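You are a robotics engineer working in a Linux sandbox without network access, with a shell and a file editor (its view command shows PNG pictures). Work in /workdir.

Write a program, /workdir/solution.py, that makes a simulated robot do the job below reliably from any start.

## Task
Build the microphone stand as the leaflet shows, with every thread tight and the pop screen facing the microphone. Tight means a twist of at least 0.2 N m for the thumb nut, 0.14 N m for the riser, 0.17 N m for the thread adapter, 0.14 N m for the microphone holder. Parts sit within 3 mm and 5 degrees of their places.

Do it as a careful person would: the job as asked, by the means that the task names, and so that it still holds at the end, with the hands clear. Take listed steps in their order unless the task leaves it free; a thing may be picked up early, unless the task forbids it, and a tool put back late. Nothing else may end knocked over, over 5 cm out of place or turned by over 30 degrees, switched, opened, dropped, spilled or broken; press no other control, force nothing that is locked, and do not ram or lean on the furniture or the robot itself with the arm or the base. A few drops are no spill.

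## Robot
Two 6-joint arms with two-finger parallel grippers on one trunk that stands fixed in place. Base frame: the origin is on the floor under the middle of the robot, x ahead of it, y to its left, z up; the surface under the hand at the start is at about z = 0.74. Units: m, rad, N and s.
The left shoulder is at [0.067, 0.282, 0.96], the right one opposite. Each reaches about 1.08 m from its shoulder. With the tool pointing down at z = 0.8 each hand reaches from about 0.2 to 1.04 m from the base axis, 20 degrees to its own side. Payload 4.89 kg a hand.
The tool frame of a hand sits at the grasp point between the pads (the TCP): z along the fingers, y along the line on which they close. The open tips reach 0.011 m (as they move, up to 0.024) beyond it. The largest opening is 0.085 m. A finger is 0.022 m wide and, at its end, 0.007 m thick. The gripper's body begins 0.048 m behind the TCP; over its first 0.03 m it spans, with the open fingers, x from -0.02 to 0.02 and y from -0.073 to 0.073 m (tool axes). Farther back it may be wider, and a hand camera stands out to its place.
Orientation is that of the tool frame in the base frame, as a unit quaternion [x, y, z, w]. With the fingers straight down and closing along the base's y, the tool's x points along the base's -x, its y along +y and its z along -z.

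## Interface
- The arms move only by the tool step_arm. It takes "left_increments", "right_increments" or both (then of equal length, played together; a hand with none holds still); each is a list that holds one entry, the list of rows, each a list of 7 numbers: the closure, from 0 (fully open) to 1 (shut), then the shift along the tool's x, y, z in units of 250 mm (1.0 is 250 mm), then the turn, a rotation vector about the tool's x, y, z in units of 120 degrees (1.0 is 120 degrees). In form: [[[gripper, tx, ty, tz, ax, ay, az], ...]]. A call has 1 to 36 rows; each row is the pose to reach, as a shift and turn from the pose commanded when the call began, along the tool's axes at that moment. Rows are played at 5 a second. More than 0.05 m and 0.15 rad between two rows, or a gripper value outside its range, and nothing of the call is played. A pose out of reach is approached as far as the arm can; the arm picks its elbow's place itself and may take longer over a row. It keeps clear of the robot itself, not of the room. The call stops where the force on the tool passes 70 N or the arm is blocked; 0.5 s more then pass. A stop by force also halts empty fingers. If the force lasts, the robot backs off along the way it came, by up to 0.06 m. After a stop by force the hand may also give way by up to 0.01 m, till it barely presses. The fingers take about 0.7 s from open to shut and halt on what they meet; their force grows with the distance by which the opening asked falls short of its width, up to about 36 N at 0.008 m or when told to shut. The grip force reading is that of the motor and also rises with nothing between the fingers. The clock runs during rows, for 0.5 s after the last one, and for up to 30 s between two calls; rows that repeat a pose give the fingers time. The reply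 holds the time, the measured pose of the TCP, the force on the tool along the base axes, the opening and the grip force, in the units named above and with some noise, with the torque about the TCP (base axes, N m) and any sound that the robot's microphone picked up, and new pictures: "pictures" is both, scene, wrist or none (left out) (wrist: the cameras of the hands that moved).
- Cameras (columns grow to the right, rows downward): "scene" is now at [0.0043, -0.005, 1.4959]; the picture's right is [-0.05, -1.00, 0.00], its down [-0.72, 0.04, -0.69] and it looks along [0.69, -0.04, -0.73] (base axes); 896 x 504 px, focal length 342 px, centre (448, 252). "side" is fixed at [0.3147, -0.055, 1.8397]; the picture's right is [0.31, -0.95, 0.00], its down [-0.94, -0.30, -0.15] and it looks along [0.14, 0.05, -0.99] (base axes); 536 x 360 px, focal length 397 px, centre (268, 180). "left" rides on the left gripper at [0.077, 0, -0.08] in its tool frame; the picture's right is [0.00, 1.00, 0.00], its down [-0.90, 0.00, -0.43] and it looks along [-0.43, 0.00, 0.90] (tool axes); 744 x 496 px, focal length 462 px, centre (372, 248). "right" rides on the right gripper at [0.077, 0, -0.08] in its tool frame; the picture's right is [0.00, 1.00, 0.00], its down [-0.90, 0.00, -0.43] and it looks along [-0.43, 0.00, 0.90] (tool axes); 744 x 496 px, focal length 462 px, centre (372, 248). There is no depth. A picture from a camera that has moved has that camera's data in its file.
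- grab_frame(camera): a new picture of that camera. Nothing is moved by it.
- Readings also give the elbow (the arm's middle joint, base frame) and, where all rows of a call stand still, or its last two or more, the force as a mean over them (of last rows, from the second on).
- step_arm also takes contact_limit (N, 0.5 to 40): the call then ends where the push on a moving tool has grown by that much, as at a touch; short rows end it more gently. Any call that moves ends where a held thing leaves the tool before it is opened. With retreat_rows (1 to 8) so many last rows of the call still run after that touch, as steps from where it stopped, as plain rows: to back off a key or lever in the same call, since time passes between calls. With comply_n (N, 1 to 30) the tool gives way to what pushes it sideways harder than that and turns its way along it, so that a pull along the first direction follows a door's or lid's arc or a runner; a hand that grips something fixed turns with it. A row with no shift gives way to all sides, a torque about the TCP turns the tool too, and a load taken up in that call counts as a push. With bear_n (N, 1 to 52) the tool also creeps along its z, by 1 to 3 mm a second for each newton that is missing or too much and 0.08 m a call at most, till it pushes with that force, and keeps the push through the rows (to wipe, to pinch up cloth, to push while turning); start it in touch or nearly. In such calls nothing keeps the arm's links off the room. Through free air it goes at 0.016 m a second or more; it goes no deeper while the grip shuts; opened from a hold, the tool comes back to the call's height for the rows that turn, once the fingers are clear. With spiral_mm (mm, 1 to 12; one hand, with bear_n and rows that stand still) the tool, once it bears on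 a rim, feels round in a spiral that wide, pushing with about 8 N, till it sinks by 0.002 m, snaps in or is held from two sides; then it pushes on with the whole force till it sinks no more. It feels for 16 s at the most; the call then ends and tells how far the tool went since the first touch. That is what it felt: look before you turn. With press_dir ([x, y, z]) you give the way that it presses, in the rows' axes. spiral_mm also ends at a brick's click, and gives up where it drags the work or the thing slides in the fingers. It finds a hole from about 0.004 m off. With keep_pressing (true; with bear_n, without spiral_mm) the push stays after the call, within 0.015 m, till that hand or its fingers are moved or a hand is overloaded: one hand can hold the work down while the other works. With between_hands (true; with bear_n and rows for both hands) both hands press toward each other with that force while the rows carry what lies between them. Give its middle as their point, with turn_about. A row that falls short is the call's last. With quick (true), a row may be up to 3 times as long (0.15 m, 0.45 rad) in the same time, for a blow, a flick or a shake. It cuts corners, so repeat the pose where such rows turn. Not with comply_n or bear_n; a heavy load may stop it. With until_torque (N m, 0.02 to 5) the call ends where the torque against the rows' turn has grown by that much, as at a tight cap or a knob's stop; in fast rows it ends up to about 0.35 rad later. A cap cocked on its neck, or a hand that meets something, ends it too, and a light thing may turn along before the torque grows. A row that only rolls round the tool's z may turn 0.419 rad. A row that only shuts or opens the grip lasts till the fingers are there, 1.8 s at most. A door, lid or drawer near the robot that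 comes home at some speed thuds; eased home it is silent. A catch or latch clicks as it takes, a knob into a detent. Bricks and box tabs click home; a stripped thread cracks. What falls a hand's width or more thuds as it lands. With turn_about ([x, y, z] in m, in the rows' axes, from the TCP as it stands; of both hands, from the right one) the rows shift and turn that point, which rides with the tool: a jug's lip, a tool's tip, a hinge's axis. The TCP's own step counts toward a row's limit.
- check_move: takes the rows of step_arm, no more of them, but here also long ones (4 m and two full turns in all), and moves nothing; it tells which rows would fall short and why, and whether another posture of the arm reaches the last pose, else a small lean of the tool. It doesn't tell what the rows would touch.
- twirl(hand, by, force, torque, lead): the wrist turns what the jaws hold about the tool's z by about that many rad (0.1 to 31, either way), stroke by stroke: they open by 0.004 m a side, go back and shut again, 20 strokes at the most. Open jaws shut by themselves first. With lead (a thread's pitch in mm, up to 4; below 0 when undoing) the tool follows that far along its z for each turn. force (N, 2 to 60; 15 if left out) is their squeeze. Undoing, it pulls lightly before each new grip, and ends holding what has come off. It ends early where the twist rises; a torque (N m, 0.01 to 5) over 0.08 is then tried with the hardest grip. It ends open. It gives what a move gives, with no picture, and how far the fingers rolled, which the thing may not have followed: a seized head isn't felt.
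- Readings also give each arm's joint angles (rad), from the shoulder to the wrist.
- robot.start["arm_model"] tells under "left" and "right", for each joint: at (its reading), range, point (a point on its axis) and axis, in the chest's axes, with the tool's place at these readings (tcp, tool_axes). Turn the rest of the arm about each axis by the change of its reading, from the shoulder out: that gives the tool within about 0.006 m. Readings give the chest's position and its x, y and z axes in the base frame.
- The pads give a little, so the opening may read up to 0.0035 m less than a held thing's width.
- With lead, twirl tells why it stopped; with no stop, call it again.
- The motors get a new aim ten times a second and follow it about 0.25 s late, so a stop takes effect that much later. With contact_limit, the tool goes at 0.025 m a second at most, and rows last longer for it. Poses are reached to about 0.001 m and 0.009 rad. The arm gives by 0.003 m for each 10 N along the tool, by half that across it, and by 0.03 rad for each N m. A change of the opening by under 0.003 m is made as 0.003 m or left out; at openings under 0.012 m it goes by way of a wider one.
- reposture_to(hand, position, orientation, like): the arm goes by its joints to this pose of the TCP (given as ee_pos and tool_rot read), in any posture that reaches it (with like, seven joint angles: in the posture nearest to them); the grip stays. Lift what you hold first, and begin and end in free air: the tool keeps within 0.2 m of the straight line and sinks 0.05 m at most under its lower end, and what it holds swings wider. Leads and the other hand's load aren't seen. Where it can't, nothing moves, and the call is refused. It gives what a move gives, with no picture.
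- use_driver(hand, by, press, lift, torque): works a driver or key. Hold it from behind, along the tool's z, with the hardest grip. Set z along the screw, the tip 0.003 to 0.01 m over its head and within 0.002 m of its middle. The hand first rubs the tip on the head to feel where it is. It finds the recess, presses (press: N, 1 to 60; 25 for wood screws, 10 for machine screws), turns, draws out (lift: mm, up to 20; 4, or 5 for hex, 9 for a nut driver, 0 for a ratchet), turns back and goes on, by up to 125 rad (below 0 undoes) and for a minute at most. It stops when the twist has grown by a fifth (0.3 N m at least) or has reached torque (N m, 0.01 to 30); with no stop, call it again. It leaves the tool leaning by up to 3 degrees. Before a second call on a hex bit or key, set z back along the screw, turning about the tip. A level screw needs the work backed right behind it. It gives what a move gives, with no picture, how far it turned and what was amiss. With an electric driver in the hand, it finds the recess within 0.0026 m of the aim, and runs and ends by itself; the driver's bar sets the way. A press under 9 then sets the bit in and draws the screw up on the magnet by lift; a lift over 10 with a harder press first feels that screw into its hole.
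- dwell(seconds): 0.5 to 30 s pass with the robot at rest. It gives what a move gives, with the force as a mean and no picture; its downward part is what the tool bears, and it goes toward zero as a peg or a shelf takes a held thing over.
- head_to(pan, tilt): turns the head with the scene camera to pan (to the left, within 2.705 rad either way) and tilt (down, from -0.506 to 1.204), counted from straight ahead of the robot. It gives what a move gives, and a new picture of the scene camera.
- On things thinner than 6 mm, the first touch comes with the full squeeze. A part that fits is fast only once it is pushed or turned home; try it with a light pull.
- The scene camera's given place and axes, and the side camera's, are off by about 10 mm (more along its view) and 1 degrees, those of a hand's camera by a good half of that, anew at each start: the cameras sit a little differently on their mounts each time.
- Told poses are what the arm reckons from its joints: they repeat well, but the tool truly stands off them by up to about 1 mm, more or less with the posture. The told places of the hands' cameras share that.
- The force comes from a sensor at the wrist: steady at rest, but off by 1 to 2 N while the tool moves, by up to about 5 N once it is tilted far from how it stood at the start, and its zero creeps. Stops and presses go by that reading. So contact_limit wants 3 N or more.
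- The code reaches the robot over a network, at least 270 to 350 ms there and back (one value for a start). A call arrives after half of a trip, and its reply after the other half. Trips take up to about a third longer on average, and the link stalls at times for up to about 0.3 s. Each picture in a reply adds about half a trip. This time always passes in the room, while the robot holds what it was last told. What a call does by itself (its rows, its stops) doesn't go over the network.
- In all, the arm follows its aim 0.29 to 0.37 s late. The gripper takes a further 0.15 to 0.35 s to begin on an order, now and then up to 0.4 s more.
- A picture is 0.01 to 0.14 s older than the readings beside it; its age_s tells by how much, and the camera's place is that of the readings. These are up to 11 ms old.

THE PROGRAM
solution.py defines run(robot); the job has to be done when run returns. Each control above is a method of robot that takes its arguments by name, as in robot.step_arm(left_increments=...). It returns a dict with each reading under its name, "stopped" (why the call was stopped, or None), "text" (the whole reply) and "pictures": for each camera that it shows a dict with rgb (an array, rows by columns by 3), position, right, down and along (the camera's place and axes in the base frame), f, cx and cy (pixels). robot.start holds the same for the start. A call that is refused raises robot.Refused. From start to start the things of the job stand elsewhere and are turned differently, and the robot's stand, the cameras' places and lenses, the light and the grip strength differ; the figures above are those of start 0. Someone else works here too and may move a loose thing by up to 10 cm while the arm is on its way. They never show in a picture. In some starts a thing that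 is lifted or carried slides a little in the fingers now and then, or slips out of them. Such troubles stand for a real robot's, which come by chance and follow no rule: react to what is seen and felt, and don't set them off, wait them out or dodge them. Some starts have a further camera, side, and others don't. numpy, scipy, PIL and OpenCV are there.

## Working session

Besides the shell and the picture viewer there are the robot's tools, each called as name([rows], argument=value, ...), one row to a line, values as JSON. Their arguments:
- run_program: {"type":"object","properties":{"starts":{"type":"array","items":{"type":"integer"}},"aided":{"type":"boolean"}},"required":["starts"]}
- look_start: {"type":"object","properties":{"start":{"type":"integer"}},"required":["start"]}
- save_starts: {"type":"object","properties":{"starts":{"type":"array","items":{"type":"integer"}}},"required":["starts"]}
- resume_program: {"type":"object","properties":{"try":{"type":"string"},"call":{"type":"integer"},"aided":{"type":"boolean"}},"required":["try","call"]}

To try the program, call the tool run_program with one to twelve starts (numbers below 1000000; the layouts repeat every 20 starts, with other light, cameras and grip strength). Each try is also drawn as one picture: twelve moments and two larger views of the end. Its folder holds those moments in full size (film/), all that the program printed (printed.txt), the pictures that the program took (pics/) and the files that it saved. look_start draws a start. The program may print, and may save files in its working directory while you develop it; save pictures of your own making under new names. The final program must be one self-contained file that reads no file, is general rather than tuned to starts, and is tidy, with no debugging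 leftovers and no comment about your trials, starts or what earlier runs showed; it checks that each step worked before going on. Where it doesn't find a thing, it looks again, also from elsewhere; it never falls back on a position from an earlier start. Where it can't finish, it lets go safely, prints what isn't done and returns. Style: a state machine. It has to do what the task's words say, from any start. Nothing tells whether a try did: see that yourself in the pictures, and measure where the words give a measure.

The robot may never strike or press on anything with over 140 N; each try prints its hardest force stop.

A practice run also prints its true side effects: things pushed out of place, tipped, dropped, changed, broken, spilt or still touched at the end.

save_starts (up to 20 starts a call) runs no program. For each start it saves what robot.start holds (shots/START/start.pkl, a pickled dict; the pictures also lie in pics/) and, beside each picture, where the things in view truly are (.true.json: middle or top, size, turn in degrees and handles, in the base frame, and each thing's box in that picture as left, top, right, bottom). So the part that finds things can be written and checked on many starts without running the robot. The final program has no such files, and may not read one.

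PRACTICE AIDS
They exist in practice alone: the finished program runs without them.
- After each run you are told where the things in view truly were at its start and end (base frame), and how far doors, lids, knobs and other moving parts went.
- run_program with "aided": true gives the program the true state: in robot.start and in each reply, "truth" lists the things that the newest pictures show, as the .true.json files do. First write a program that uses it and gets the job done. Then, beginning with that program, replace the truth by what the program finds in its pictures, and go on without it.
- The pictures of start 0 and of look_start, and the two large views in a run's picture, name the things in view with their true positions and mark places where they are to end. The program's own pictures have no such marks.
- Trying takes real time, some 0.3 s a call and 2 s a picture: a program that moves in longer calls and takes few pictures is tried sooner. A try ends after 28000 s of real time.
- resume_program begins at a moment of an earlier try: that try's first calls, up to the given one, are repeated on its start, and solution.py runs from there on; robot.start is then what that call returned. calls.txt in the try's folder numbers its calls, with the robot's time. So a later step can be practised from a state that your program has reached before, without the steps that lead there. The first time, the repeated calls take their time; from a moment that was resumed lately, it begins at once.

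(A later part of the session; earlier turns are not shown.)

```bash
cd /workdir && sed -n 271,507p src/f_plans.py
```

```text
@dataclass
class Grip:
    """A way to take a part, and where to set it down if it isn't mounted from this grip."""

    thing: Thing
    part: Part
    hold: Pose  # the part in the tool frame
    opening: float
    cost: float = 0.0
    place: Pose = None

    @property
    def tool(self):
        return self.thing.pose @ self.hold.inverse()

    @property
    def standoff(self):
        """How far back along the fingers their tips are well clear of the part."""
        return tip_reach(self.opening) - self.hold.to_world(self.thing.shape.skin)[:, 2].min() + 0.02


def crowding(room):
    """The cost of working with this little room."""
    return np.inf if room < -0.7 * MM else 1.5 * (1 - min(room, 5 * MM) / (5 * MM)) ** 2


def hold_of(part, azimuth, lean, height, depth):
    """A part in the tool frame, the finger tips reaching depth beyond the point of its axis at this height."""
    axes = turn(UP * azimuth) @ TOOL_DOWN @ turn(EY * lean)
    return Pose(UP * height * MM + axes[:, 2] * (depth * MM - tip_reach(part.width * MM)), axes).inverse()


def holds_from_above(thing):
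    """Holds along a part's axis, or leaning a little, that take enough of its side; each with its cost."""
    part = PARTS[thing.kind]
    azimuths = (0, np.pi) if thing.kind == "pop screen" else np.arange(0, 360, 10) * DEG
    highest = part.band[1] - (2.6 if thing.standing else 4.5)
    return [(hold_of(part, azimuth, lean, tip + 6.5 * abs(lean), 0), 0.4 * rank + 5 * abs(lean))
            for rank, tip in enumerate(part.tips) for azimuth in azimuths for lean in np.arange(-14, 15, 7) * DEG
            if tip + 6.5 * abs(lean) < highest]


def leaning_holds(thing, part):
    """Holds across a part's axis at all leans, with the fingers closing about level; long contact costs least."""
    low, high = part.band
    line = np.outer(np.arange(low, high, 0.5) * MM, UP)
    level_in_part = heading(np.cross(thing.pose.R[2], UP)) - np.pi / 2
    azimuths = np.arange(0, 360, 20) if thing.pose.tilt < 20 * DEG else np.add.outer((0, 180), (0, -12, 12)).ravel()
    found = []
    for lean, height, depth in product(np.r_[-170:181:10], np.linspace(low - 3, high + 3, 6), (12, 9, 6.5, 4)):
        x, _, z = (hold_of(part, 0, lean * DEG, height, depth).to_world(line) / MM).T
        back = tip_reach(part.width * MM) / MM - z
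        contact = 0.5 * ((np.abs(x) < 10) & (back > 0.8) & (back < 36) & (back > np.abs(x) - 7.5)).sum()
        if contact >= min(4.5, 0.8 * (high - low)) and back.max() > 4:
            cost = 1.2 - 0.08 * min(contact, 15) + 0.4 * max(7 - back.max(), 0)
            found += [(hold_of(part, level_in_part + azimuth * DEG, lean * DEG, height, depth), cost)
                      for azimuth in azimuths]
    return found


def lean_of(pose):
    return angle_between(pose.z, -UP)


def pick_room(space, grip):
    tool, width = grip.tool, grip.part.width * MM
    if box_distances(gripper_boxes(grip.opening), grip.hold.to_world(grip.thing.shape.skin)).min() < MM:
        return -np.inf
    room = space.shaft(tool, width)
    if room > -MM:
        approach = [tool.shifted(-tool.z * back) for back in np.linspace(0, grip.standoff, 5)]
        room = min(room, space.least_room(approach, grip.opening), space.shaft(approach[-1], grip.opening))
    return room


def cheapest_grip(space, thing, part, holds, finish):
    """The best of these holds, each with its cost, that is clear at the part and for which finish finds a way."""
    plays = ((9, 0), (6, 0.5)) if thing.standing else ((14, 0), (9, 0.4))
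    grips = []
    for hold, cost in holds:
        tool = thing.pose @ hold.inverse()
        if lean_of(tool) < MOST_LEAN:
            cost += 0.5 * lean_of(tool) ** 2 + 0.03 * abs(space.linkage.roll(tool)) + 2 * abs(tool.R[2, 1])
            cost += sum(np.trace(np.abs(tool.R.T @ failed.R)) > 2.7 and norm(tool.p - failed.p) < 0.02
                        for failed in space.scene.failed)
            grips += [Grip(thing, part, hold, (part.width + play) * MM, cost + extra) for play, extra in plays]
    best, least, dead_ends = None, np.inf, Counter()
    for grip in sorted(grips, key=lambda each: each.cost):
        if grip.cost > least - 0.15:
            break
        lean = round(np.arctan2(grip.hold.z[0], grip.hold.z[2]), 2)
        grip.cost += crowding(pick_room(space, grip)) if dead_ends[lean] < 3 else np.inf
        if grip.cost < least:
            extra, grip.place = finish(grip)
            dead_ends[lean] += extra == np.inf
            grip.cost += extra
            if grip.cost < least:
                best, least = grip, grip.cost
    return best


def plan_mount(space, step, hold, roll=0.0):
    """The cost and the pose at which a part so held is best put on its seat."""
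    part, seat = PARTS[step.kind], space.scene.seated(step).pose
    gap, outward = (part.width + 9) * MM, unit(seat.p - space.scene.base.pose.p) * [1, 1, 0]
    goals = [seat @ Pose(R=turn(UP * 2 * np.pi * k / part.symmetry)) for k in range(part.symmetry)]
    tools = [goal @ hold.inverse() for goal in goals]
    if part.torque and space.least_room(tools, gap) < -0.7 * MM:
        return np.inf, None
    rolls = np.array([space.linkage.roll(tool) for tool in tools])
    costs = 0.05 * np.abs(rolls - roll) + [0.3 * (norm(outward) - tool.R[:, 0] @ outward) for tool in tools]
    costs[(rolls > ROLL_LIMIT - FIRST_TURN) & bool(part.torque)] = np.inf
    best = np.inf, None
    for k in np.argsort(costs):
        if costs[k] < best[0]:
            best = min(best, (costs[k] + 0.3 * crowding(space.shaft(tools[k], gap)), goals[k]), key=lambda each: each[0])
    return best


def free_spots(space, thing):
    """Level places, well away from everything, where a part may be set down; the nearest come first."""
    scene = space.scene
    spots = grid(thing.middle, 0.45, 0.45, 0.02).reshape(-1, 3)
    spots = spots[scene.bench.holds(spots, 0.06) & (norm((spots - scene.base.pose.p)[:, :2]) > 0.15)]
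    spots[:, 2] = scene.floor(spots)
    clearance = space.clearance(spots) - min(thing.shape.reach, 0.045)
    found = []
    for k in np.argsort(norm(spots - thing.middle) - 2 * np.minimum(clearance, 0.06)):
        if len(found) < 10 and clearance[k] > 0.025 and all(norm(spots[k] - spot) > 0.05 for spot in found):
            if space.shaft(Pose(spots[k] + UP * 0.03, TOOL_DOWN), 0.04) > 5 * MM:
                found.append(spots[k])
    return found


def resting_ways(grip):
    """The ways, best first, in which a part so held can meet a level floor, and what each costs."""
    kind, part, closing = grip.thing.kind, grip.part, grip.hold.R[1]
    tilts = [(0, 0)]
    if part.flat:
        tilts += [(side * tilt, 0.02 * tilt) for tilt in (15, 30, 45) for side in (1, -1)]
    if part.reversible:
        tilts = [(tilt + flip, cost) for tilt, cost in tilts for flip in (0, 180)]
    if kind != "plate" and not part.flat:
        tilts += [(90, 4), (-90, 4)]
    boxes = [box_corners(gripper_boxes((part.width + play) * MM)) for play in (0, 14)]
    for tilt, cost in tilts:
        rotation = turn(closing * tilt * DEG)
        waist = rotation[:, 2] * np.mean(part.band) * MM
        resting = Pose([*-waist[:2], -(SHAPES[kind].skin @ rotation[2]).min()], rotation)
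        tool = resting @ grip.hold.inverse()
        fall = max((Space.MARGINS - MM - tool.to_world(boxes)[..., 2].min((0, 2))).max(), 0)
        if lean_of(tool) < MOST_LEAN and (fall == 0 or (fall < 2.5 * MM and lean_of(tool) < 15 * DEG and part.reversible)):
            yield resting.shifted(UP * fall), cost + 0.5 * lean_of(tool) ** 2 + 2 * (fall > 0)


def room_to_stand_up(space, spot, axis):
    """Whether the hand, its camera uppermost, can come at a part lying along this axis from over its top end."""
    across = unit(np.cross(UP, axis))
    for lean, back in product((45 * DEG, 58 * DEG), (0.015, 0.09)):
        pointing = -UP * np.cos(lean) - axis * np.sin(lean)
        tool = Pose(spot + UP * 0.02 - pointing * back, np.c_[np.cross(across, pointing), across, pointing])
        if abs(space.linkage.roll(tool)) > 2.2 or space.shaft(tool, 0.04) < 8 * MM:
            return False
    return True


def plan_place(space, grip, spots):
    """The cost and the pose at which a part so held is best set down: upright, or else on its side."""
    scene, skin, gap = space.scene, grip.thing.shape.skin, (grip.part.width + 14) * MM
    for resting, cost in resting_ways(grip):
        upright = abs(resting.z[2]) > 0.5
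        in_block = upright and grip.thing.kind == "pop screen"
        for spot in [None] if in_block else spots:
            if in_block:
                goals = [scene.in_block(quarters) for quarters in range(4)]
            else:
                goals = [Pose(spot, turn(UP * yaw)) @ resting for yaw in np.arange(0, 360, 15) * DEG]
                goals = [goal for goal in goals if scene.bench.holds(goal.to_world(skin), 0.03).all()
                         and space.clearance(goal.to_world(skin[::7])).min() > 8 * MM]
            for goal in sorted(goals, key=lambda goal: abs(space.linkage.roll(goal @ grip.hold.inverse()))):
                tool = goal @ grip.hold.inverse()
                if (all(space.shaft(tool.shifted(-tool.z * back), gap) > 4 * MM for back in (0, grip.standoff))
                        and (upright or room_to_stand_up(space, spot, goal.z))):
                    return cost, goal
    return np.inf, None


def plan_direct(space, thing, step):
    """A grip from which the part can be mounted at once, or None."""
    part = PARTS[thing.kind]
    if not thing.standing and (part.torque or thing.pose.tilt > (50 if thing.kind == "pop screen" else 15) * DEG):
        return None
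    return cheapest_grip(space, thing, part, holds_from_above(thing),
                         lambda grip: (plan_mount(space, step, grip.hold)[0], None))


def plan_shift(space, thing):
    """A grip with which the part can be set down at a free place, or None."""
    def finish(grip):
        cost, place = plan_place(space, grip, spots)
        return cost - next(resting_ways(grip))[1], place

    spots = free_spots(space, thing)
    if thing.kind == "pop screen":
        part, holds = POP_BY_SLEEVE, leaning_holds(thing, POP_BY_SLEEVE)
    else:
        part = PARTS[thing.kind]
        holds = holds_from_above(thing) + (leaning_holds(thing, part) if thing.shape.round else [])
    holds = [(hold, cost + way[1]) for hold, cost in holds if lean_of(thing.pose @ hold.inverse()) < MOST_LEAN
             for way in islice(resting_ways(Grip(thing, part, hold, 0.0)), 1)]
    return cheapest_grip(space, thing, part, holds, finish)


def plan_step(scene, arms, step):
    """The arm and the grip with which to go on: on a part for this step, or else on what is in its way."""
    def best_of(things, planner):
        for rank in (0, 1):
            plans = []
            for thing in things:
                arm = sorted(arms, key=lambda arm: -arm.linkage.side * thing.middle[1])[rank]
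                plans.append((arm, planner(Space(scene, arm, [thing]), thing)))
            if any(grip for _, grip in plans):
                return min((plan for plan in plans if plan[1]), key=lambda plan: plan[1].cost)
        return None

    parts = [thing for thing in scene.loose if thing.kind == step.kind]
    parts = [thing for thing in parts if norm((thing.pose.p - scene.seated(step).pose.p)[:2]) < 5 * MM] or parts
    plan = best_of(parts, lambda space, thing: plan_direct(space, thing, step)) or best_of(parts, plan_shift)
    if plan is None:
        targets = np.array([thing.middle for thing in parts] + [scene.base.pose.p])
        others = [thing for thing in scene.loose if thing not in parts and thing.kind != "pop screen"]
        distances = [norm((targets - thing.middle)[:, :2]).min() - thing.shape.reach for thing in others]
        for k in np.argsort(distances):
            if plan is None and distances[k] < 0.1:
                plan = best_of([others[k]], plan_shift)
    return plan
```

```bash
cd /workdir && cat src/g_job.py
```

```text
# ------------------------------------------------------------------------------------------------
# The job
# ------------------------------------------------------------------------------------------------

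WORK_AREA = np.array([0.62, 0.0, 0.74])
OVERVIEWS = np.array([(0.40, 0.28, 1.2), (0.56, 0.15, 1.2)])
FREE_HEIGHT = 1.1  # of the hand, clear of all that is on the bench
SURVEY_ROLLS = [(2.4, 1.2, -0.35), (1.8, 0.45, -1.1)]
MOST_TRIES = 14  # grips and troubles for one step


class State(Enum):
    SET_UP = auto()
    CHOOSE = auto()
    SEARCH = auto()
    PICK = auto()
    SET_DOWN = auto()
    MOUNT = auto()
    TIGHTEN = auto()
    STEADY = auto()
    VERIFY = auto()
    RECOVER = auto()
    FINISH = auto()
    END = auto()


class Job:
    """The state machine. Each state's method returns the next state, or raises Trouble."""

    def __init__(self, robot):
        self.arms = [Arm(robot, name) for name in ("left", "right")]
        for arm, other in zip(self.arms, self.arms[::-1]):
            arm.keep_out = other.linkage.hull(other.park)
        self.arm = self.arms[0]  # the one at work; the other is parked
        self.scene = None
        self.grip = None
        self.leads = []  # places to look at before the next grip
        self.searched = 0  # places looked at in search of this step's part
        self.surveys = 0
        self.tries = 0
        self.carries = 0  # troubles with the part that is in the hand
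        self.rise = None  # how far above its seat this step's part is, once it is let go there
        self.turned = 0.0  # how far it has been screwed on
        self.tight = False  # whether its thread has taken the torque
        self.steadied = 0  # how often the pop screen has been set upright

    def run(self):
        state = State.SET_UP
        while state is not State.END:
            try:
                state = getattr(self, state.name.lower())()
            except Trouble as trouble:
                print(f"{state.name.lower()}: {trouble}")
                self.tries += 1
                state = State.RECOVER if self.tries < MOST_TRIES else State.FINISH

    @property
    def step(self):
        return STEPS[self.scene.done]

    # Ways of moving and looking

    def use(self, arm):
        if arm is not self.arm:
            self.go(self.arm.park, picture=False)
            self.arm = arm

    def go(self, goal, opening=None, picture=True):
        """Takes the working hand to a pose by a clear way, setting its fingers before it comes down."""
        arm = self.arm
        way = Space(self.scene, arm).route(arm.aim, goal, arm.gap, arm.load)
        if opening is not None and abs(opening - arm.opening) > 2 * MM:
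            arm.travel(*way[:-1])
            arm.grip(opening)
            way = way[-1:]
        arm.travel(*way, picture=picture)

    def look_around(self, centre):
        """Views of a place from above, with the hand turned in different ways."""
        arm, views = self.arm, []
        space, home = Space(self.scene, arm), np.array([0.5, 0.1 * arm.linkage.side, 0])
        hang = arm.load.skin[:, 2].max() if arm.load else 0.0
        position = np.r_[centre[:2], self.scene.bench.height + 0.3 + max(hang - 0.05, 0)]
        self.surveys += 1
        for roll in SURVEY_ROLLS[self.surveys > 2 and self.surveys % 2]:
            for pull in np.arange(0, 0.25, 0.04):
                tool = arm.linkage.tool(position + unit(home - centre * [1, 1, 0]) * pull, -UP, -arm.linkage.side * roll)
                tool = tool.shifted(tool.R[:, 0] * 0.09)
                if space.room(tool, FULL_OPENING, arm.load) > 8 * MM:
                    self.go(tool, None if arm.load else FULL_OPENING)
                    views.append(arm.view())
                    break
        return views

    def search_places(self):
        """Where to look for a part that is missing, the likeliest places first."""
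        scene = self.scene
        trays = [scene.fixtures[kind].pose.p for kind in TRAYS]
        if self.step.kind not in ("bush", "plate", "washer", "nut"):
            trays.reverse()
        xs, ys = [np.linspace(low + 0.15, high - 0.15, count)
                  for low, high, count in zip(scene.bench.low, scene.bench.high, (2, 4))]
        spread = [np.array([x, y, scene.bench.height]) for x, y in product(xs, ys)]
        return [trays[0], scene.base.pose.p, trays[1], trays[0]] + sorted(spread, key=lambda p: norm(p - trays[0]))

    def calibrate_arm(self, near):
        """Calibrates the working hand's camera on the base; returns the base and the highest view of it."""
        arm, views = self.arm, []
        side, twist = arm.linkage.side, (self.tries % 3) * 20 * DEG
        for height, yaw, back in ((0.32, 0, 0.03), (0.15, -100 * side, 0.01), (0.13, 0, 0.01), (0.15, 100 * side, 0.01)):
            yaw = yaw * DEG + twist
            arm.travel(Pose(near + UP * height - level(yaw) * back, turn(UP * yaw) @ TOOL_DOWN), picture=True)
            views.append(arm.view())
        base = calibrate(views, near)
        if base is None:
            raise Trouble(f"the {arm.name} camera can't be calibrated on the base")
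        arm.travel(arm.linkage.raised(arm.aim, FREE_HEIGHT), arm.park)
        return base, views[0]

    # The states

    def set_up(self):
        """Looks over the bench, calibrates the cameras and finds what stays in place."""
        overviews = []
        for self.arm in self.arms:
            arm = self.arm
            arm.opening = FULL_OPENING
            for position in OVERVIEWS + np.array([0.03, -0.04, 0]) * (self.tries % 3):
                arm.travel(arm.linkage.raised(arm.aim, FREE_HEIGHT),
                           Pose(position * [1, arm.linkage.side, 1], TOOL_DOWN), picture=True)
                overviews.append(arm.view())
            arm.camera.balance(overviews[-2].rgb)
            arm.travel(arm.park)
        base = find_base(overviews, WORK_AREA, (0.26, 0.26))
        if base is None:
            raise Trouble("the base isn't to be seen")
        high_views = list(overviews)
        for self.arm in self.arms:
            base, view = self.calibrate_arm(np.r_[base.pose.p[:2], WORK_AREA[2]])
            high_views.append(view)
        for view in high_views:
            view.mask_hand()
        centre = base.pose.p
        fixtures = {kind: find_tray(overviews, kind, centre + EY * 0.26 * side, (0.2, 0.15))
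                    for kind, side in zip(TRAYS, (1, -1))}
        fixtures["leaflet"] = find_leaflet(high_views, centre + EX * 0.25, (0.2, 0.25))
        for kind, thing in fixtures.items():
            if thing is None:
                raise Trouble(f"the {kind} isn't to be seen")
        self.scene = Scene(find_bench(overviews, centre), base, fixtures)
        self.leads, self.tries = [fixtures[kind].pose.p for kind in reversed(TRAYS)], 0
        return State.CHOOSE

    def choose(self):
        """Decides whether to look or to grip next, and plans the grip."""
        scene = self.scene
        if scene.done == len(STEPS) or self.tries >= MOST_TRIES:
            return State.FINISH
        if self.leads:
            return State.SEARCH
        absent = all(thing.kind != self.step.kind for thing in scene.loose)
        if absent or (scene.missing and scene.done == 0 and self.searched < 3):
            places = self.search_places()
            if self.searched >= len(places):
                print(f"no {self.step.kind} is to be seen")
                return State.FINISH
            self.leads.append(places[self.searched])
            self.searched += 1
            return State.SEARCH
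        plan = plan_step(scene, self.arms, self.step)
        if plan is None:
            self.leads += [thing.middle for thing in scene.loose if thing.kind == self.step.kind][:1]
            raise Trouble(f"there is no clear way to grip a {self.step.kind}")
        self.use(plan[0])
        self.grip = plan[1]
        self.tries += 1
        return State.PICK

    def search(self):
        """Surveys the next place of interest."""
        centre = self.leads.pop(0)
        if abs(centre[1]) > 0.12:
            self.use(self.arms[int(centre[1] < 0)])
        views = self.look_around(centre)
        if len(views) > 1:
            self.scene.take_in(views, centre)
        return State.CHOOSE

    def pick(self):
        """Looks at the part from close by, grips it and lifts it."""
        arm, grip, scene = self.arm, self.grip, self.scene
        thing, arm.part = grip.thing, grip.part
        self.go(grip.tool.shifted(-grip.tool.z * grip.standoff), grip.opening)
        expected = thing.middle
        if not scene.sight_loose(arm.view(), thing):
            scene.loose.remove(thing)
            raise Trouble(f"the {thing.kind} isn't where it was seen")
        if norm(thing.middle - expected) > 3 * MM:
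            return State.CHOOSE
        tool = grip.tool
        hover = tool.shifted(-tool.z * grip.standoff)
        scene.failed.append(tool)
        if arm.feel(hover, tool) and (tool.p - arm.pose.p) @ tool.z > min(3, 0.3 * grip.part.band[1]) * MM:
            arm.feel(hover, limit=15)
            raise Trouble(f"the fingers met something on their way to the {thing.kind}")
        if thing.skin[:, 2].max() < scene.floor(thing.middle) + 7 * MM:
            arm.touch_down()
        arm.squeeze()
        if not arm.holds():
            arm.grip(grip.opening)
            arm.feel(hover, limit=15)
            raise Trouble(f"the fingers didn't close on the {thing.kind}")
        scene.loose.remove(thing)
        x, _, z = arm.pose.to_local(thing.pose.p)
        arm.load, self.carries = Thing(thing.kind, Pose([x, grip.hold.p[1], z], grip.hold.R)), 0
        if arm.feel(arm.aim.shifted(UP * 0.03), limit=15, pace=5 * MM):
            self.let_go(grip.opening - grip.part.width * MM)
            arm.feel(hover, limit=15)
            raise Trouble(f"the {thing.kind} is stuck")
        scene.failed.pop()
        return State.MOUNT if grip.place is None else State.SET_DOWN

    def let_go(self, play, fall=False):
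        """Opens the fingers and notes where the part should be, so that the arms keep clear of it till it is seen."""
        arm, scene = self.arm, self.scene
        thing = Thing(arm.load.kind, arm.aim @ arm.load.pose, 0.9)
        arm.release(play)
        if thing.kind == self.step.kind and norm((thing.pose.p - scene.seated(self.step).pose.p)[:2]) < 5 * MM:
            self.rise = 0.0
            return
        drop = (thing.skin[:, 2] - scene.floor(thing.skin)).min()
        if fall or drop < 3 * MM:
            thing.pose = thing.pose.shifted(-UP * drop)
            thing.standing = thing.kind != "pop screen" and bool(abs(thing.pose.z[2]) > np.cos(3 * DEG))
        scene.loose.append(thing)
        self.leads.append(thing.middle)

    def insert(self, tool, entry):
        """Slides the load down onto or into its place; returns whether it went there."""
        arm = self.arm
        slim = arm.load.kind == "pop screen"
        for radius in np.array([0, 2, 3, 3.5] if slim else [0]) * MM:
            if radius:
                arm.seek(radius)
            arm.feel(tool, limit=4 if slim else 12, pace=3 * MM if slim else 4 * MM)
            if (arm.pose.p - tool.p)[2] < entry - 5 * MM:
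                return True
        return False

    def set_down(self):
        """Puts the part in the hand down at a free place, upright if it can."""
        arm, place, scene = self.arm, self.grip.place, self.scene
        kind = arm.load.kind
        grip = Grip(Thing(kind, arm.aim @ arm.load.pose), arm.part, arm.load.pose, (arm.part.width + 14) * MM)
        if place is None or self.carries:
            space = Space(scene, arm)
            place = plan_place(space, grip, free_spots(space, grip.thing))[1]
        if place is None:
            raise Trouble(f"there is no place for the {kind}")
        self.go((place @ arm.load.pose.inverse()).shifted(UP * 0.03))
        view = arm.view()
        arm.load = sight_load(view, arm.load)
        if kind == "pop screen" and place.tilt < 45 * DEG:
            scene.sight_block(view, Thing(kind, view.tool @ arm.load.pose))
            tool = Pose(scene.in_block(0).p, place.R) @ arm.load.pose.inverse()
            arm.feel(tool.shifted(UP * 0.022))
            if not self.insert(tool, 17 * MM):
                raise Trouble("the pop screen didn't go into its block")
        else:
            tool = place @ arm.load.pose.inverse()
            if not arm.feel(tool.shifted(UP * 0.025), tool.shifted(UP * 0.008)):
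                arm.feel(tool.shifted(-UP * 0.003), limit=4, pace=1.5 * MM)
        self.let_go(14 * MM)
        arm.travel(arm.aim.shifted(-arm.aim.z * grip.standoff), pace=0.012)
        return State.CHOOSE

    def line_up(self, hover):
        """Brings the part in the hand over its seat by sight; returns the hand's pose with the part seated."""
        arm, scene = self.arm, self.scene
        goal = plan_mount(Space(scene, arm), self.step, arm.load.pose, arm.linkage.roll(arm.aim))[1]
        if goal is None:
            self.carries += 3
            raise Trouble(f"the {self.step.kind} can't be mounted from this grip")
        on_base = scene.base.pose.inverse() @ goal
        self.go((goal @ arm.load.pose.inverse()).shifted(hover))
        for _ in range(3):
            view = arm.view()
            if not scene.sight_base([view], [Thing(arm.load.kind, view.tool @ arm.load.pose)]):
                scene.sight_base(self.look_around(scene.base.pose.p), search=True)
                raise Trouble("the base wasn't where it was seen")
            arm.load = sight_load(view, arm.load)
            tool = scene.base.pose @ on_base @ arm.load.pose.inverse()
            miss = arm.aim.inverse() @ tool.shifted(hover)
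            if norm(miss.p) < 3 * MM and norm(turn_vector(miss.R)) < 0.03:
                break
            arm.travel(tool.shifted(hover), pace=0.01, picture=True)
        return tool

    def mount(self):
        """Lowers the part onto its seat, or starts it on its thread, and lets go."""
        arm, step = self.arm, self.step
        part, entry = PARTS[step.kind], step.entry * MM
        tool = self.line_up(UP * (entry + 14 * MM))
        tool = tool.shifted(tool.R[:, 0] * (0, 1, -1)[self.carries % 3] * (3 if step.kind == "pop screen" else 0.7) * MM)
        seat = self.scene.seated(step).pose.p
        if arm.feel(tool.shifted(UP * (entry + 8 * MM))):
            raise Trouble(f"something is in the way of the {step.kind}")
        if part.torque:
            touched = arm.feel(tool, limit=4, pace=2.5 * MM)
            if touched:
                arm.screw(seat, FIRST_TURN)
            entered = touched and arm.is_held_down()
        else:
            tips = (tool.p + tool.z * tip_reach(arm.gap) - seat)[2]
            entered = self.insert(tool.shifted(UP * max(0.3 * MM, 0.5 * MM - tips)), entry)
        if not entered:
            raise Trouble(f"the {step.kind} didn't go onto its place")
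        self.rise, self.turned, self.tight = min((arm.pose.p - tool.p)[2], entry), FIRST_TURN, False
        arm.release(9 * MM)
        return State.TIGHTEN if part.torque else State.VERIFY

    def tighten(self):
        """Takes the part squarely on its thread's axis and screws it tight."""
        arm, step = self.arm, self.step
        part = arm.part = PARTS[step.kind]
        height = self.rise + part.tips[0] * MM + tip_reach(part.width * MM)
        tool = arm.linkage.tool(self.scene.seated(step).pose.p + UP * height, -UP, arm.linkage.roll(arm.aim))
        if norm(tool.p - arm.aim.p) > 15 * MM:
            self.go(tool.shifted(UP * 0.05), (part.width + 9) * MM, picture=False)
        if arm.feel(tool) and norm(tool.p - arm.pose.p) > 2 * MM:
            raise Trouble(f"the fingers met something on their way to the {step.kind}")
        for _ in range(4):
            rolled, self.tight = arm.twirl()
            self.turned += rolled
            if self.tight:
                return State.VERIFY
        raise Trouble(f"the {step.kind} doesn't get tight")

    def steady(self):
        """Fences the pop screen in, by its faces and then by its rim, till it stands upright in its socket's play."""
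        arm, seat = self.arm, self.scene.seated(self.step).pose
        for yaw, width, wide, tips in ((0, 6.5 * MM, 28 * MM, 0.21), (np.pi / 2, 68 * MM, FULL_OPENING, 0.192)):
            tools = [seat @ Pose(UP * (tips + tip_reach(width)), turn(UP * (yaw + flip)) @ TOOL_DOWN) for flip in (0, np.pi)]
            tool = min(tools, key=lambda tool: abs(arm.linkage.roll(tool)))
            hover = Pose(seat.p + UP * 0.275, tool.R)
            arm.travel(arm.linkage.raised(arm.aim, hover.p[2]), hover, pace=0.015)
            arm.grip(wide)
            if not arm.feel(tool):
                arm.grip(width + 3.8 * MM)
                arm.play([tool] * 12)
            arm.feel(hover)
        return State.VERIFY

    def verify(self):
        """Checks by sight that the part is on its seat, and by its turns that a thread is home."""
        arm, step, scene = self.arm, self.step, self.scene
        part, seated, views = PARTS[step.kind], scene.seated(step), []
        height = seated.skin[:, 2].max() + max(self.rise, 0) + 0.045
        arm.travel(arm.linkage.raised(arm.aim, height), pace=0.015, picture=True)
        for roll in (None, 0.0, -1.8, 1.8):
            if roll is not None:
                self.go(arm.linkage.tool(np.r_[seated.pose.p[:2], height + 0.03], -UP, roll))
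            views.append(arm.view())
            scene.sight_base(views[-1:], [seated])
            seen = scene.sight_seated(views[-2:], step)
            rise = seen and seen.pose.p[2] - seated.pose.p[2]
            if seen and (abs(rise) < 0.6 * SEATED or len(views) > 2):
                break
        all_turns = self.tight and self.turned * part.pitch > 0.8 * 2 * np.pi * step.entry
        self.rise = 0.0 if rise is None and all_turns else rise
        if self.rise is None:
            self.leads.append(scene.base.pose.p)
            raise Trouble(f"the {step.kind} isn't on its place")
        if part.torque and not (self.tight and self.rise < (SEATED if all_turns else 0.5 * SEATED)):
            self.tries += 1
            return State.TIGHTEN if self.tries < MOST_TRIES else State.FINISH
        if step.kind == "pop screen" and self.rise < SEATED and seen.pose.tilt > 0.8 * DEG and self.steadied < 5:
            self.steadied += 1
            return State.STEADY
        rise, self.rise, self.turned, self.tight = self.rise, None, 0.0, False
        if rise > SEATED:
            scene.loose.append(Thing(step.kind, seated.pose.shifted(UP * rise), 0.6, standing=True))
            return State.CHOOSE
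        scene.done += 1
        scene.failed.clear()
        self.tries = self.searched = 0
        return State.CHOOSE

    def recover(self):
        """Gets the hand clear after a trouble, and goes on from what it finds."""
        arm = self.arm
        place = arm.aim.p
        if arm.load and not arm.holds():
            self.let_go(9 * MM, fall=True)
        elif not arm.load and arm.opening < arm.gap - 2 * MM:
            arm.grip(arm.gap + 9 * MM)
        if self.scene is None:
            return State.SET_UP
        if self.rise is not None:
            return State.VERIFY
        arm.feel(arm.linkage.raised(arm.aim, place[2] + 0.03), limit=15)
        if arm.load:
            self.carries += 1
            arm.squeeze()
            return State.MOUNT if self.grip.place is None and self.carries < 3 else State.SET_DOWN
        if not self.leads:
            self.leads.append(place)
        return State.CHOOSE

    def finish(self):
        """Lets go of what is held, parks the arms and tells what isn't done."""
        arm = self.arm
        for action in (self.set_down, self.lower_load, self.park):
            try:
                if arm.load or action == self.park:
                    action()
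            except Trouble as trouble:
                print(f"finish: {trouble}")
        left = STEPS[self.scene.done if self.scene else 0:]
        print("not mounted: " + ", ".join(step.kind for step in left) if left else "the stand is built")
        return State.END

    def lower_load(self):
        """Lowers the load where it is till it touches, and lets go of it."""
        arm = self.arm
        if arm.holds():
            arm.feel(Pose([*arm.aim.p[:2], self.scene.bench.height + 0.02], arm.aim.R), limit=4)
        arm.release(14 * MM)

    def park(self):
        arm = self.arm
        if arm.opening < arm.gap - 2 * MM:
            arm.grip(arm.gap + 9 * MM)
        if self.scene:
            self.go(arm.park, picture=False)
        else:
            arm.travel(arm.linkage.raised(arm.aim, FREE_HEIGHT), arm.park)


def run(robot):
    Job(robot).run()
```

```bash
cd /workdir && cat src/d_parts.py; cat dev_log.py; cat lib.py; cat mk.sh
```

```text
# ------------------------------------------------------------------------------------------------
# Finding the loose parts
# ------------------------------------------------------------------------------------------------

TONES = ("red", "blue", "brass", "grey")
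TRAYS = ("washer tray", "collar tray")
SUPPORTS = np.array([0, TRAY_HEIGHT, POST_HEIGHT, BASE_HEIGHT])
SLEEVE_HEIGHT = 77 * MM
SURVEY_RANGE = 0.25


def attitudes(kind):
    """Orientations spread over the ways in which a part may stand, lean or lie."""
    if kind == "plate":
        return [turn(UP * yaw) @ turn(EX * flip) for yaw in np.arange(0, 120, 8) * DEG for flip in (0, np.pi)]
    found = []
    for tilt in np.arange(0, 91 if PARTS[kind].reversible else 181, 30) * DEG:
        count = min(1 + int(np.sin(tilt) * 2 * np.pi * SHAPES[kind].reach / (7 * MM)), 30)
        found += [turn(level(2 * np.pi * k / count) * tilt) for k in range(count)]
    return found


class Evidence:
    """What a view says for and against a part of each tone, pixel by pixel, at half its size."""

    SCALE = 0.5

    def __init__(self, view, bench, known):
        self.view = view
        self.size = rows, columns = tuple(int(length * self.SCALE) for length in view.blind.shape)
        pixels = np.stack(np.meshgrid(np.arange(columns), np.arange(rows)), -1) / self.SCALE
        shown = view.shows(pixels, 1) & bench.holds(view.on_level(pixels, bench.height), 8 * MM)
        tones = {name: cv2.pyrDown(view.tones[name].astype(np.float32))[:rows, :columns] for name in TONES + ("floor",)}
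        self.gains = {name: (tones[name] - 1.5 * tones["floor"]) * shown for name in TONES}
        self.open = {name: shown.copy() for name in TONES}
        for thing in known:
            if thing.kind == "base":
                self.explain(thing, ("grey",))
                self.explain(Thing("socket", thing.pose), ("brass",))
            elif thing.kind == "leaflet":
                self.explain(thing, TONES, 3)
            elif thing.kind in PARTS:
                self.explain(thing, (PARTS[thing.kind].tone,))

    def cover(self, thing):
        return thing.silhouette(self.view, self.size, scale=self.SCALE)

    def explain(self, thing, tones, margin=1):
        """Takes away what a thing of these tones accounts for or hides."""
        covered = cv2.dilate(self.cover(thing), np.ones((2 * margin + 1,) * 2, np.uint8)) > 0
        for name in TONES:
            self.open[name] &= ~covered if name in tones else ~covered | (self.gains[name] > 0.6)
            self.gains[name] *= self.open[name]

    def votes(self, tone, points):
        pixels = self.view.project(points)
        shown = self.view.shows(pixels, 1) & View.read(self.open[tone], pixels * self.SCALE)
        return View.read(self.view.tones[tone], pixels) * shown, shown

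    def gain(self, thing, offsets):
        """The area that the thing would explain, less what speaks against it, at each of the offsets."""
        view, middle = self.view, thing.middle
        depth = view.pose.to_local(middle)[2]
        centre = view.project(middle) * self.SCALE
        if depth < 2 * thing.shape.reach or (np.abs(centre - view.centre * self.SCALE) > view.centre * 0.7).any():
            return np.zeros(len(offsets))
        pixel = depth / (view.focal * self.SCALE)
        shifts = view.project(middle + offsets) * self.SCALE - centre
        half, margin = int(1.35 * thing.shape.reach / pixel) + 2, int(np.abs(shifts).max()) + 1
        centre = np.round(centre)
        template = thing.silhouette(view, (2 * half + 1,) * 2, centre - half, self.SCALE).astype(np.float32)
        window = cv2.warpAffine(self.gains[PARTS[thing.kind].tone], np.c_[np.eye(2), half + margin - centre],
                                (2 * (half + margin) + 1,) * 2, flags=cv2.INTER_NEAREST)
        return View.read(cv2.matchTemplate(window, template, cv2.TM_CCORR), shifts + margin) * pixel ** 2

    def fill(self, thing):
        """How many of the thing's open pixels may be a part's, and how many there are."""
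        tone = PARTS[thing.kind].tone
        covered = (self.cover(thing) > 0) & self.open[tone]
        return np.array([(self.gains[tone][covered] > -0.25).sum(), covered.sum()])


def slide(evidence, thing, offsets):
    """The thing at the offset where it explains most, and how much that is."""
    gains = sum(each.gain(thing, offsets) for each in evidence)
    return Thing(thing.kind, thing.pose.shifted(offsets[gains.argmax()])), gains.max()


def cube(half, step, heights):
    return (grid(np.zeros(3), half, half, step)[:, :, None] + np.outer(heights, UP)).reshape(-1, 3)


def settle(views, guess, known, bench):
    """Fits of a guess to the edges: standing on a support, lying level, and with its tilt free."""
    def fitted(pose, spans, shift, tilt):
        thing = fit_pose(views, Thing(guess.kind, pose), known, spans, (0.004, 0.004, shift, tilt, tilt, 0.2))
        thing.match = agreement(views, thing, known)[0]
        return thing

    kept = fitted(guess.pose, (6, 4, 3, 3, 2), 0.004, LEVEL[0])
    free = fitted(kept.pose, (7, 5, 4, 3, 3, 2, 2), 0.004, 0.3)
    fits = [kept] if abs(guess.pose.z[2]) < 0.01 else []
    for support in bench.height + SUPPORTS if abs(guess.pose.z[2]) > 0.99 else ():
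        rise = support - kept.skin[:, 2].min()
        if abs(rise) < 7 * MM:
            thing = fitted(kept.pose.shifted(UP * rise), (4, 3, 2, 2), 0.3 * MM, LEVEL[0])
            thing.pose, thing.standing = thing.pose.shifted(UP * (support - thing.skin[:, 2].min())), True
            fits.append(fit_pose(views, thing, known, (3, 2), (0.003, 0.003, 1e-5, *LEVEL, 0.1)))
    return fits + [free]


def stands_like(thing, other):
    """Whether a freely tilted fit can't be told from a standing one."""
    return (other.standing and not thing.standing and thing.kind == other.kind
            and norm(thing.middle - other.middle) < 3 * MM
            and angle_between(thing.pose.z, other.pose.z) * thing.shape.reach < 2.2 * MM)


def merit(thing, known, bench):
    """How believable a fit is: parts mostly stand flat, seldom upside down, and neither float nor sink in."""
    def meets(lift, solids):
        points = thing.skin + UP * lift
        inside = [solid.inside((other.pose @ solid.frame).to_local(points))
                  for other in known for solid in other.shape.solids[:solids]
                  if norm(other.middle - thing.middle) < other.shape.reach + thing.shape.reach]
        return np.any([points[:, 2] < bench.height, *inside], 0).sum()

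    sunk = sum(meets(depth * MM, 1) > 2 for depth in (2.5, 4.5, 7))
    floating = meets(-3 * MM, None) == 0
    flipped = thing.pose.tilt > 130 * DEG and not PARTS[thing.kind].reversible
    return thing.match + 0.05 * thing.standing - 0.07 * flipped - 0.1 * sunk - 0.06 * floating


def guess_at(evidence, kinds, spot):
    """For each kind and way of lying, the pose that explains most around a spot, and how much that is."""
    guesses = {}
    for kind in kinds:
        shape = SHAPES[kind]
        offsets = cube(9 * MM + 0.6 * shape.reach, 1.5 * MM + shape.reach / 50, np.arange(0, 31, 3) * MM)
        for rotation in attitudes(kind):
            origin = np.r_[(spot - rotation @ shape.middle)[:2], spot[2] - (shape.skin @ rotation[2]).min()]
            guess = slide(evidence, Thing(kind, Pose(origin, rotation)), offsets)
            x, y, z = rotation[:, 2]
            group = kind, round(z, 2), abs(z) < 0.01 and (x > 0, y > 0)
            guesses[group] = max(guess, guesses.get(group, guess), key=lambda each: each[1])
    return list(guesses.values())


def identify(evidence, kinds, spot, known, bench):
    """The part that best explains a spot of colour, or None."""
    guesses = guess_at(evidence, kinds, spot)
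    most = max(gain for _, gain in guesses)
    fits = []
    for guess, gain in sorted(guesses, key=lambda each: each[0].pose.tilt):
        if gain > 0.65 * most > 0:
            for thing in settle([each.view for each in evidence], guess, known, bench):
                filled, area = sum(each.fill(thing) for each in evidence)
                if filled > 0.7 * area and area > 60 and thing.match > 0.4:
                    fits.append((thing, merit(thing, known, bench), slide(evidence, thing, np.zeros((1, 3)))[1]))
        if any(thing.standing and score > 0.83 and gain > 0.8 * most for thing, score, gain in fits):
            break
    fits = [fit for fit in fits if not any(stands_like(fit[0], other) for other, _, _ in fits)]
    most = max([most] + [gain for _, _, gain in fits])
    return max(fits, key=lambda fit: fit[1] + 0.4 * fit[2] / most)[0] if fits else None


def floor_around(centre, bench, known):
    """A grid of places on the bench and the base, and which of them the leaflet leaves free."""
    floor = grid(np.r_[centre[:2], bench.height], SURVEY_RANGE, SURVEY_RANGE, 3 * MM)
    free = bench.holds(floor)
    for thing in known:
        x, y, _ = np.moveaxis(thing.pose.to_local(floor), -1, 0)
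        if thing.kind == "base":
            floor[..., 2] += BASE_HEIGHT * (np.hypot(x, y) < 70 * MM)
        elif thing.kind == "leaflet":
            free &= (x < 0) | (np.abs(y) > 0.225)
    return floor, free


def tone_strength(evidence, tone, points):
    """How well the views agree that the points have this tone and belong to nothing known."""
    votes, shown = np.sum([each.votes(tone, points) for each in evidence], 0)
    return votes / np.maximum(shown, min(len(evidence), 2))


def find_parts(views, kinds, bench, known, centre):
    """The small parts of these kinds around the centre that the views show besides the known things."""
    evidence = [Evidence(view, bench, known) for view in views]
    floor, free = floor_around(centre, bench, known)
    points = floor[:, :, None] + np.outer(np.arange(3, 40, 5) * MM, UP)
    found = []
    for tone in TONES:
        candidates = [kind for kind in kinds if PARTS[kind].tone == tone and kind != "pop screen"]
        untried = free.copy()
        for _ in range(16 * bool(candidates)):
            strength = cv2.GaussianBlur(tone_strength(evidence, tone, points), (0, 0), 2).max(-1) * untried
            if strength.max() < 0.4:
                break
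            spot = floor[np.unravel_index(strength.argmax(), strength.shape)]
            thing = identify(evidence, candidates, spot, known + found, bench)
            untried &= norm(floor - spot) > 12 * MM
            if thing:
                if PARTS[thing.kind].reversible and thing.pose.z[2] < 0:
                    thing.pose = thing.pose.turned(turn(thing.pose.R[:, 0] * np.pi), thing.middle)
                found.append(thing)
                for each in evidence:
                    each.explain(thing, (tone,))
    return found


def stem_scores(views, sleeve, directions):
    """For each direction, how well the views show the pop screen's thin stem and its disc along it."""
    heights = np.r_[6:160:6, 176:225:11] * MM
    points = sleeve + directions[:, None] * (heights - SLEEVE_HEIGHT)[:, None]
    total, count = 0.0, 0
    for view in views:
        aside = unit(np.cross(points - view.pose.p, directions[:, None])) * 12 * MM
        pixels = [view.project(points + aside * side) for side in (0, -1, 1)]
        on, left, right = [view.read(view.tones["any"], each) for each in pixels]
        shown = view.shows(pixels[0])
        total += (np.where(heights < 0.165, on - (left + right) / 2, on) * shown).sum(1)
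        count += shown.sum(1)
    return total / np.maximum(count, 0.5 * len(views) * len(heights))


def find_pop_screen(views, bench, known, centre):
    """The pop screen, however it lies or leans around the centre, or None. It is traced from its sleeve."""
    evidence = [Evidence(view, bench, known) for view in views]
    floor, free = floor_around(centre, bench, known)
    points = floor[:, :, None] + np.outer(np.arange(6, 90, 4) * MM, UP)
    strength = tone_strength(evidence, "grey", points) ** 2
    strength = (cv2.GaussianBlur(strength, (0, 0), 1.7) - cv2.GaussianBlur(strength, (0, 0), 6)) * free[..., None]
    directions = np.array([level(yaw) * np.sin(tilt) + UP * np.cos(tilt) for tilt in np.arange(0, 112, 2) * DEG
                           for yaw in np.linspace(0, 2 * np.pi, 1 + int(180 * np.sin(tilt)), endpoint=False)])
    stems = []
    while len(stems) < 16 and strength.max() > 0.15:
        sleeve = points[np.unravel_index(strength.argmax(), strength.shape)]
        strength *= norm(points - sleeve) > 8 * MM
        scores = stem_scores(views, sleeve, directions)
        stems.append((scores.max(), sleeve, directions[scores.argmax()]))
    fits = []
    for _, sleeve, direction in sorted(stems, key=lambda stem: -stem[0])[:3]:
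        poses = [Pose(sleeve - direction * (SLEEVE_HEIGHT + along * MM), swing(UP, direction)) for along in (-7, 7)]
        if direction[2] > 0.6:
            poses.append(Pose([*sleeve[:2], bench.height + TRAY_HEIGHT]))
        for pose, roll in product(poses, np.arange(0, 180, 22.5) * DEG):
            thing = Thing("pop screen", pose @ Pose(R=turn(UP * roll)))
            fit_pose(views, thing, known, (10, 8, 6, 4, 3, 2), (0.01,) * 3 + (0.3,) * 3)
            thing.match = agreement(views, thing, known)[0]
            fits.append(thing)
    return max((thing for thing in fits if thing.match > 0.45), key=lambda thing: thing.match, default=None)

LOG=None; ROBOT=None
def say(*a): print(*[round(float(x),2) if isinstance(x,(float,np.floating)) else x for x in a],file=LOG,flush=True)
np.set_printoptions(precision=1,suppress=True,linewidth=170,legacy='1.25')
def extra(r): return ' | '.join(l for l in r['text'].split('\n') if not l.startswith(('t:','left_','right_','chest','head','left joints','right joints','hardest','stops so')))
NAMES={'bush':'rubber bush','washer':'load washer','nut':'thumb nut','collar':'blue collar','microphone':'grey microphone','windscreen':'blue windscreen','pop screen':'pop screen'}
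def true_in_hand(view,load):
    ts=ROBOT.last.get('truth') or []
    if isinstance(ts,dict): ts=ts.get('things',[])
    ts=[t for t in ts if t.get('name')==NAMES.get(load.kind) and 'centre' in t]
    ds=[view.tool.to_local(np.array(t['centre']))-load.middle for t in ts]
    ds=[d for d in ds if norm(d)<.02]
    return f'TRUE {min(ds,key=norm)*1e3}' if ds else ''
def true_of(name,near):
    ts=[t for t in ROBOT.last.get('truth') or [] if t.get('name')==name]
    return ts and f"TRUE {(np.array(ts[0]['centre'])-near)*1e3} tilt {ts[0]['tilt']}"
def _wrap(owner,name,after,before=None):
    old=getattr(owner,name) if owner else globals()[name]
    def new(*a,**k):
        b=before(*a,**k) if before else None
        r=old(*a,**k); after(r,b,*a,**k); return r
    setattr(owner,name,new) if owner else globals().__setitem__(name,new)
def _d(t): return f'{t.kind[:3]}:{"S"*bool(t.standing)}{t.pose.tilt/DEG:.0f}@{t.middle[0]:.3f},{t.middle[1]:.3f}/{t.match*100:.0f}'
def _state(name):
    old=getattr(Job,name)
    def new(self):
        if name!='choose': say(f'#{ROBOT.n} t{ROBOT.t:.0f} {name.upper()} {self.arm.name[0]}',(f'{self.scene.done}:{self.step.kind}' if self.scene and self.scene.done<len(STEPS) else ''),f'try {self.tries}' if self.tries>1 else '')
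        if name=='pick':
            g=self.grip; say('   plan',_d(g.thing),f'cost {g.cost:.1f} lean {lean_of(g.tool)/DEG:.0f} roll {self.arm.linkage.roll(g.tool):.1f} open {g.opening*1e3:.0f} tip {g.hold.to_local(UP*tip_reach(g.part.width*MM))[2]*1e3:.1f}', f'-> {g.place.p[0]:.2f},{g.place.p[1]:.2f} tilt {g.place.tilt/DEG:.0f}' if g.place else '')
        try: return old(self)
        except Trouble as e: say(f'!! #{ROBOT.n} TROUBLE in {name}:',e); raise
    setattr(Job,name,new)
for _s in State:
    if _s is not State.END: _state(_s.name.lower())
def _a(r,b,self,views,others=(),search=False):
    t=self.base if r else Thing('base',b)
    say('   base',r,'search'*search,(self.base.pose.p-b.p)*1e3,wrap(heading(self.base.pose.R[:,0])-heading(b.R[:,0]))/DEG,'m',self.base.match if r else agreement(views,t,self.stand[1:]+list(others))[0])
_wrap(Scene,'sight_base',_a,lambda self,*a,**k:self.base.pose)
def _a(r,b,self,view,t):
    say('   loose',r,(t.middle-b.to_world(t.shape.middle))*1e3,angle_between(t.pose.z,b.z)/DEG,'m',agreement([view],t,self.things)[0],'of',t.match,'tone',tone_share(view,t,self.things))
_wrap(Scene,'sight_loose',_a,lambda self,view,t:t.pose)
def _a(r,b,self,views,step):
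    s=self.seated(step).pose; t=r or Thing(step.kind,s)
    if step.kind=='pop screen': say('   lean',turn_vector(s.R.T@t.pose.R)/DEG,true_of('pop screen',self.seated(step).middle))
    say('   seated',r and (r.pose.p-s.p)*1e3,'m',agreement(views,t,self.things)[0],'tone',tone_share(views[-1],t,self.things),'col',self.column.p[:2]*1e3)
_wrap(Scene,'sight_seated',_a)
_wrap(Scene,'take_in',lambda r,b,self,views,c:say('   survey',f'{c[0]:.2f},{c[1]:.2f}',len(views),'new',' '.join(_d(t) for t in self.loose if t not in b),'| gone',' '.join(_d(t) for t in b if t not in self.loose),'| missing',dict(self.missing)),lambda self,*a:list(self.loose))
_wrap(None,'sight_load',lambda r,b,view,load:say('   load',(r.pose.p-load.pose.p)*1e3,'tilt',turn_vector(r.pose.R@load.pose.R.T)/DEG,'m',r.match,'SAME'*(r is load),'at',r.pose.p*1e3,true_in_hand(view,r)))
_wrap(None,'calibrate',lambda r,b,views,near:say('   calibrate',r and (r.pose.p*1e3,round(heading(r.pose.R[:,0])/DEG,1),round(r.match,2)),views[0].camera.offset.p*1e3))
_wrap(Arm,'feel',lambda r,b,self,*w,**k:say('   feel',r,(self.pose.p-w[-1].p)*1e3,np.array(self.reading('force')),f'gap {self.gap*1e3:.0f}') if r or self.load else None)
_wrap(Arm,'grip',lambda r,b,self,o:say('   grip',o*1e3,self.gap*1e3,self.reading('grip_force'),(self.pose.p-self.aim.p)*1e3,np.array(self.reading('force'))) if self.gap>o+.002 or self.load else None)
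_wrap(Arm,'screw',lambda r,b,self,*a:say('   screw',(self.pose.p-b.p)*1e3,np.array(self.reading('force')),self.reading('moment'),extra(self.reply)),lambda self,*a:self.pose)
_wrap(Arm,'is_held_down',lambda r,b,self:say('   held',r,(ROBOT.prev[self.name+'_ee_pos'][2]-b)*1e3,ROBOT.prev.get(self.name+'_mean force')),lambda self:self.reading('ee_pos')[2])
_wrap(Arm,'twirl',lambda r,b,self:say('   twirl',r,(self.pose.p-b.p)*1e3,f'gap {self.gap*1e3:.0f}',extra(self.reply)),lambda self,*a:self.pose)
_wrap(Arm,'seek',lambda r,b,self,rad:say('   seek',rad*1e3,(self.pose.p-b.p)*1e3,np.array(self.reading('force')),extra(self.reply)),lambda self,*a:self.pose)
_wrap(Scene,'sight_block',lambda r,b,self,*a:say('   block',(self.in_block(0).p-b.p)*1e3),lambda self,*a:self.in_block(0))
def _c(self,*a,**k): ROBOT.prev=self.reply
def _a(r,b,self,*a,**k):
    e=extra(self.reply)
    if e and a[0]=='step_arm' and 'as much as was asked' not in e: say('   note',f'#{ROBOT.n}',e[:300])
_wrap(Arm,'call',_a,_c)
def run(robot):
    global LOG,ROBOT,JOB
    if LOG is None: LOG=open('log.txt','w'); robot=Rec(robot)
    ROBOT=robot; JOB=Job(robot)
    try: JOB.run()
    except Exception: say(_tb.format_exc()); raise
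    say('END',f't{ROBOT.t:.0f}',JOB.scene and JOB.scene.done)
_wrap(Arm,'touch_down',lambda r,b,self:say('   down',(self.pose.p-b.p)*1e3,np.array(self.reading('force'))),lambda self:self.pose)
import glob,pickle,sys,json,time
from sheet import sheet,gam
exec(compile(''.join(open(f).read() for f in sorted(glob.glob('/workdir/src/*.py'))),'build.py','exec'))
open('/workdir/build.py','w').write(''.join(open(f).read() for f in sorted(glob.glob('/workdir/src/*.py'))))
np.set_printoptions(precision=2,suppress=True,linewidth=170)
def overlay(view,things,around=None,half=80,zoom=4,others=None,col=(0,255,0)):
    c=view.project(things[0].middle if around is None else around)
    M=np.array([[zoom,0,(half-c[0])*zoom],[0,zoom,(half-c[1])*zoom]],float)
    im=cv2.warpAffine(gam(view.rgb),M,(int(2*half*zoom),int(2*half*zoom)),flags=cv2.INTER_CUBIC)
    for t in things:
        l=outline(view,t,things if others is None else others)
        for p in (l.pixels-c+half)*zoom: cv2.circle(im,(int(round(p[0])),int(round(p[1]))),1,col,-1)
    return np.ascontiguousarray(im[::-1,::-1])
import rd
_C={}
def calls(run):
    if run not in _C: _C[run]=rd.calls(run,pics=False)
    return _C[run]
def mkT(d): return Thing(d['kind'],Pose(*d['pose']),d['match'],d['standing'])
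def moments(run,what=None):
    for e in pickle.load(open(f'/workdir/runs/{run}/moments.pkl','rb')):
        if what is None or e['what']==what: yield e
def scene_of(e):
    s=e['scene']; return Scene(Bench(*s['bench']),mkT(s['base']),{k:mkT(t) for k,t in s['fixtures'].items()},[mkT(t) for t in s['loose']],s['done'])
def views_of(run,e):
    out=[]
    for v in e['views']:
        c=Camera(); c.offset=Pose(*v['offset']); c.zoom=v['zoom']; c.wood=v['wood']; c.calibrated=True
        out.append(View(rd.unpack(calls(run)[v['n']][2])['pictures'][v['hand']],c,v['gap']))
    return out
#!/bin/bash
cd /workdir; cat src/*.py dev_rec.py "$@" > solution.py; python3 -m py_compile solution.py; date
```

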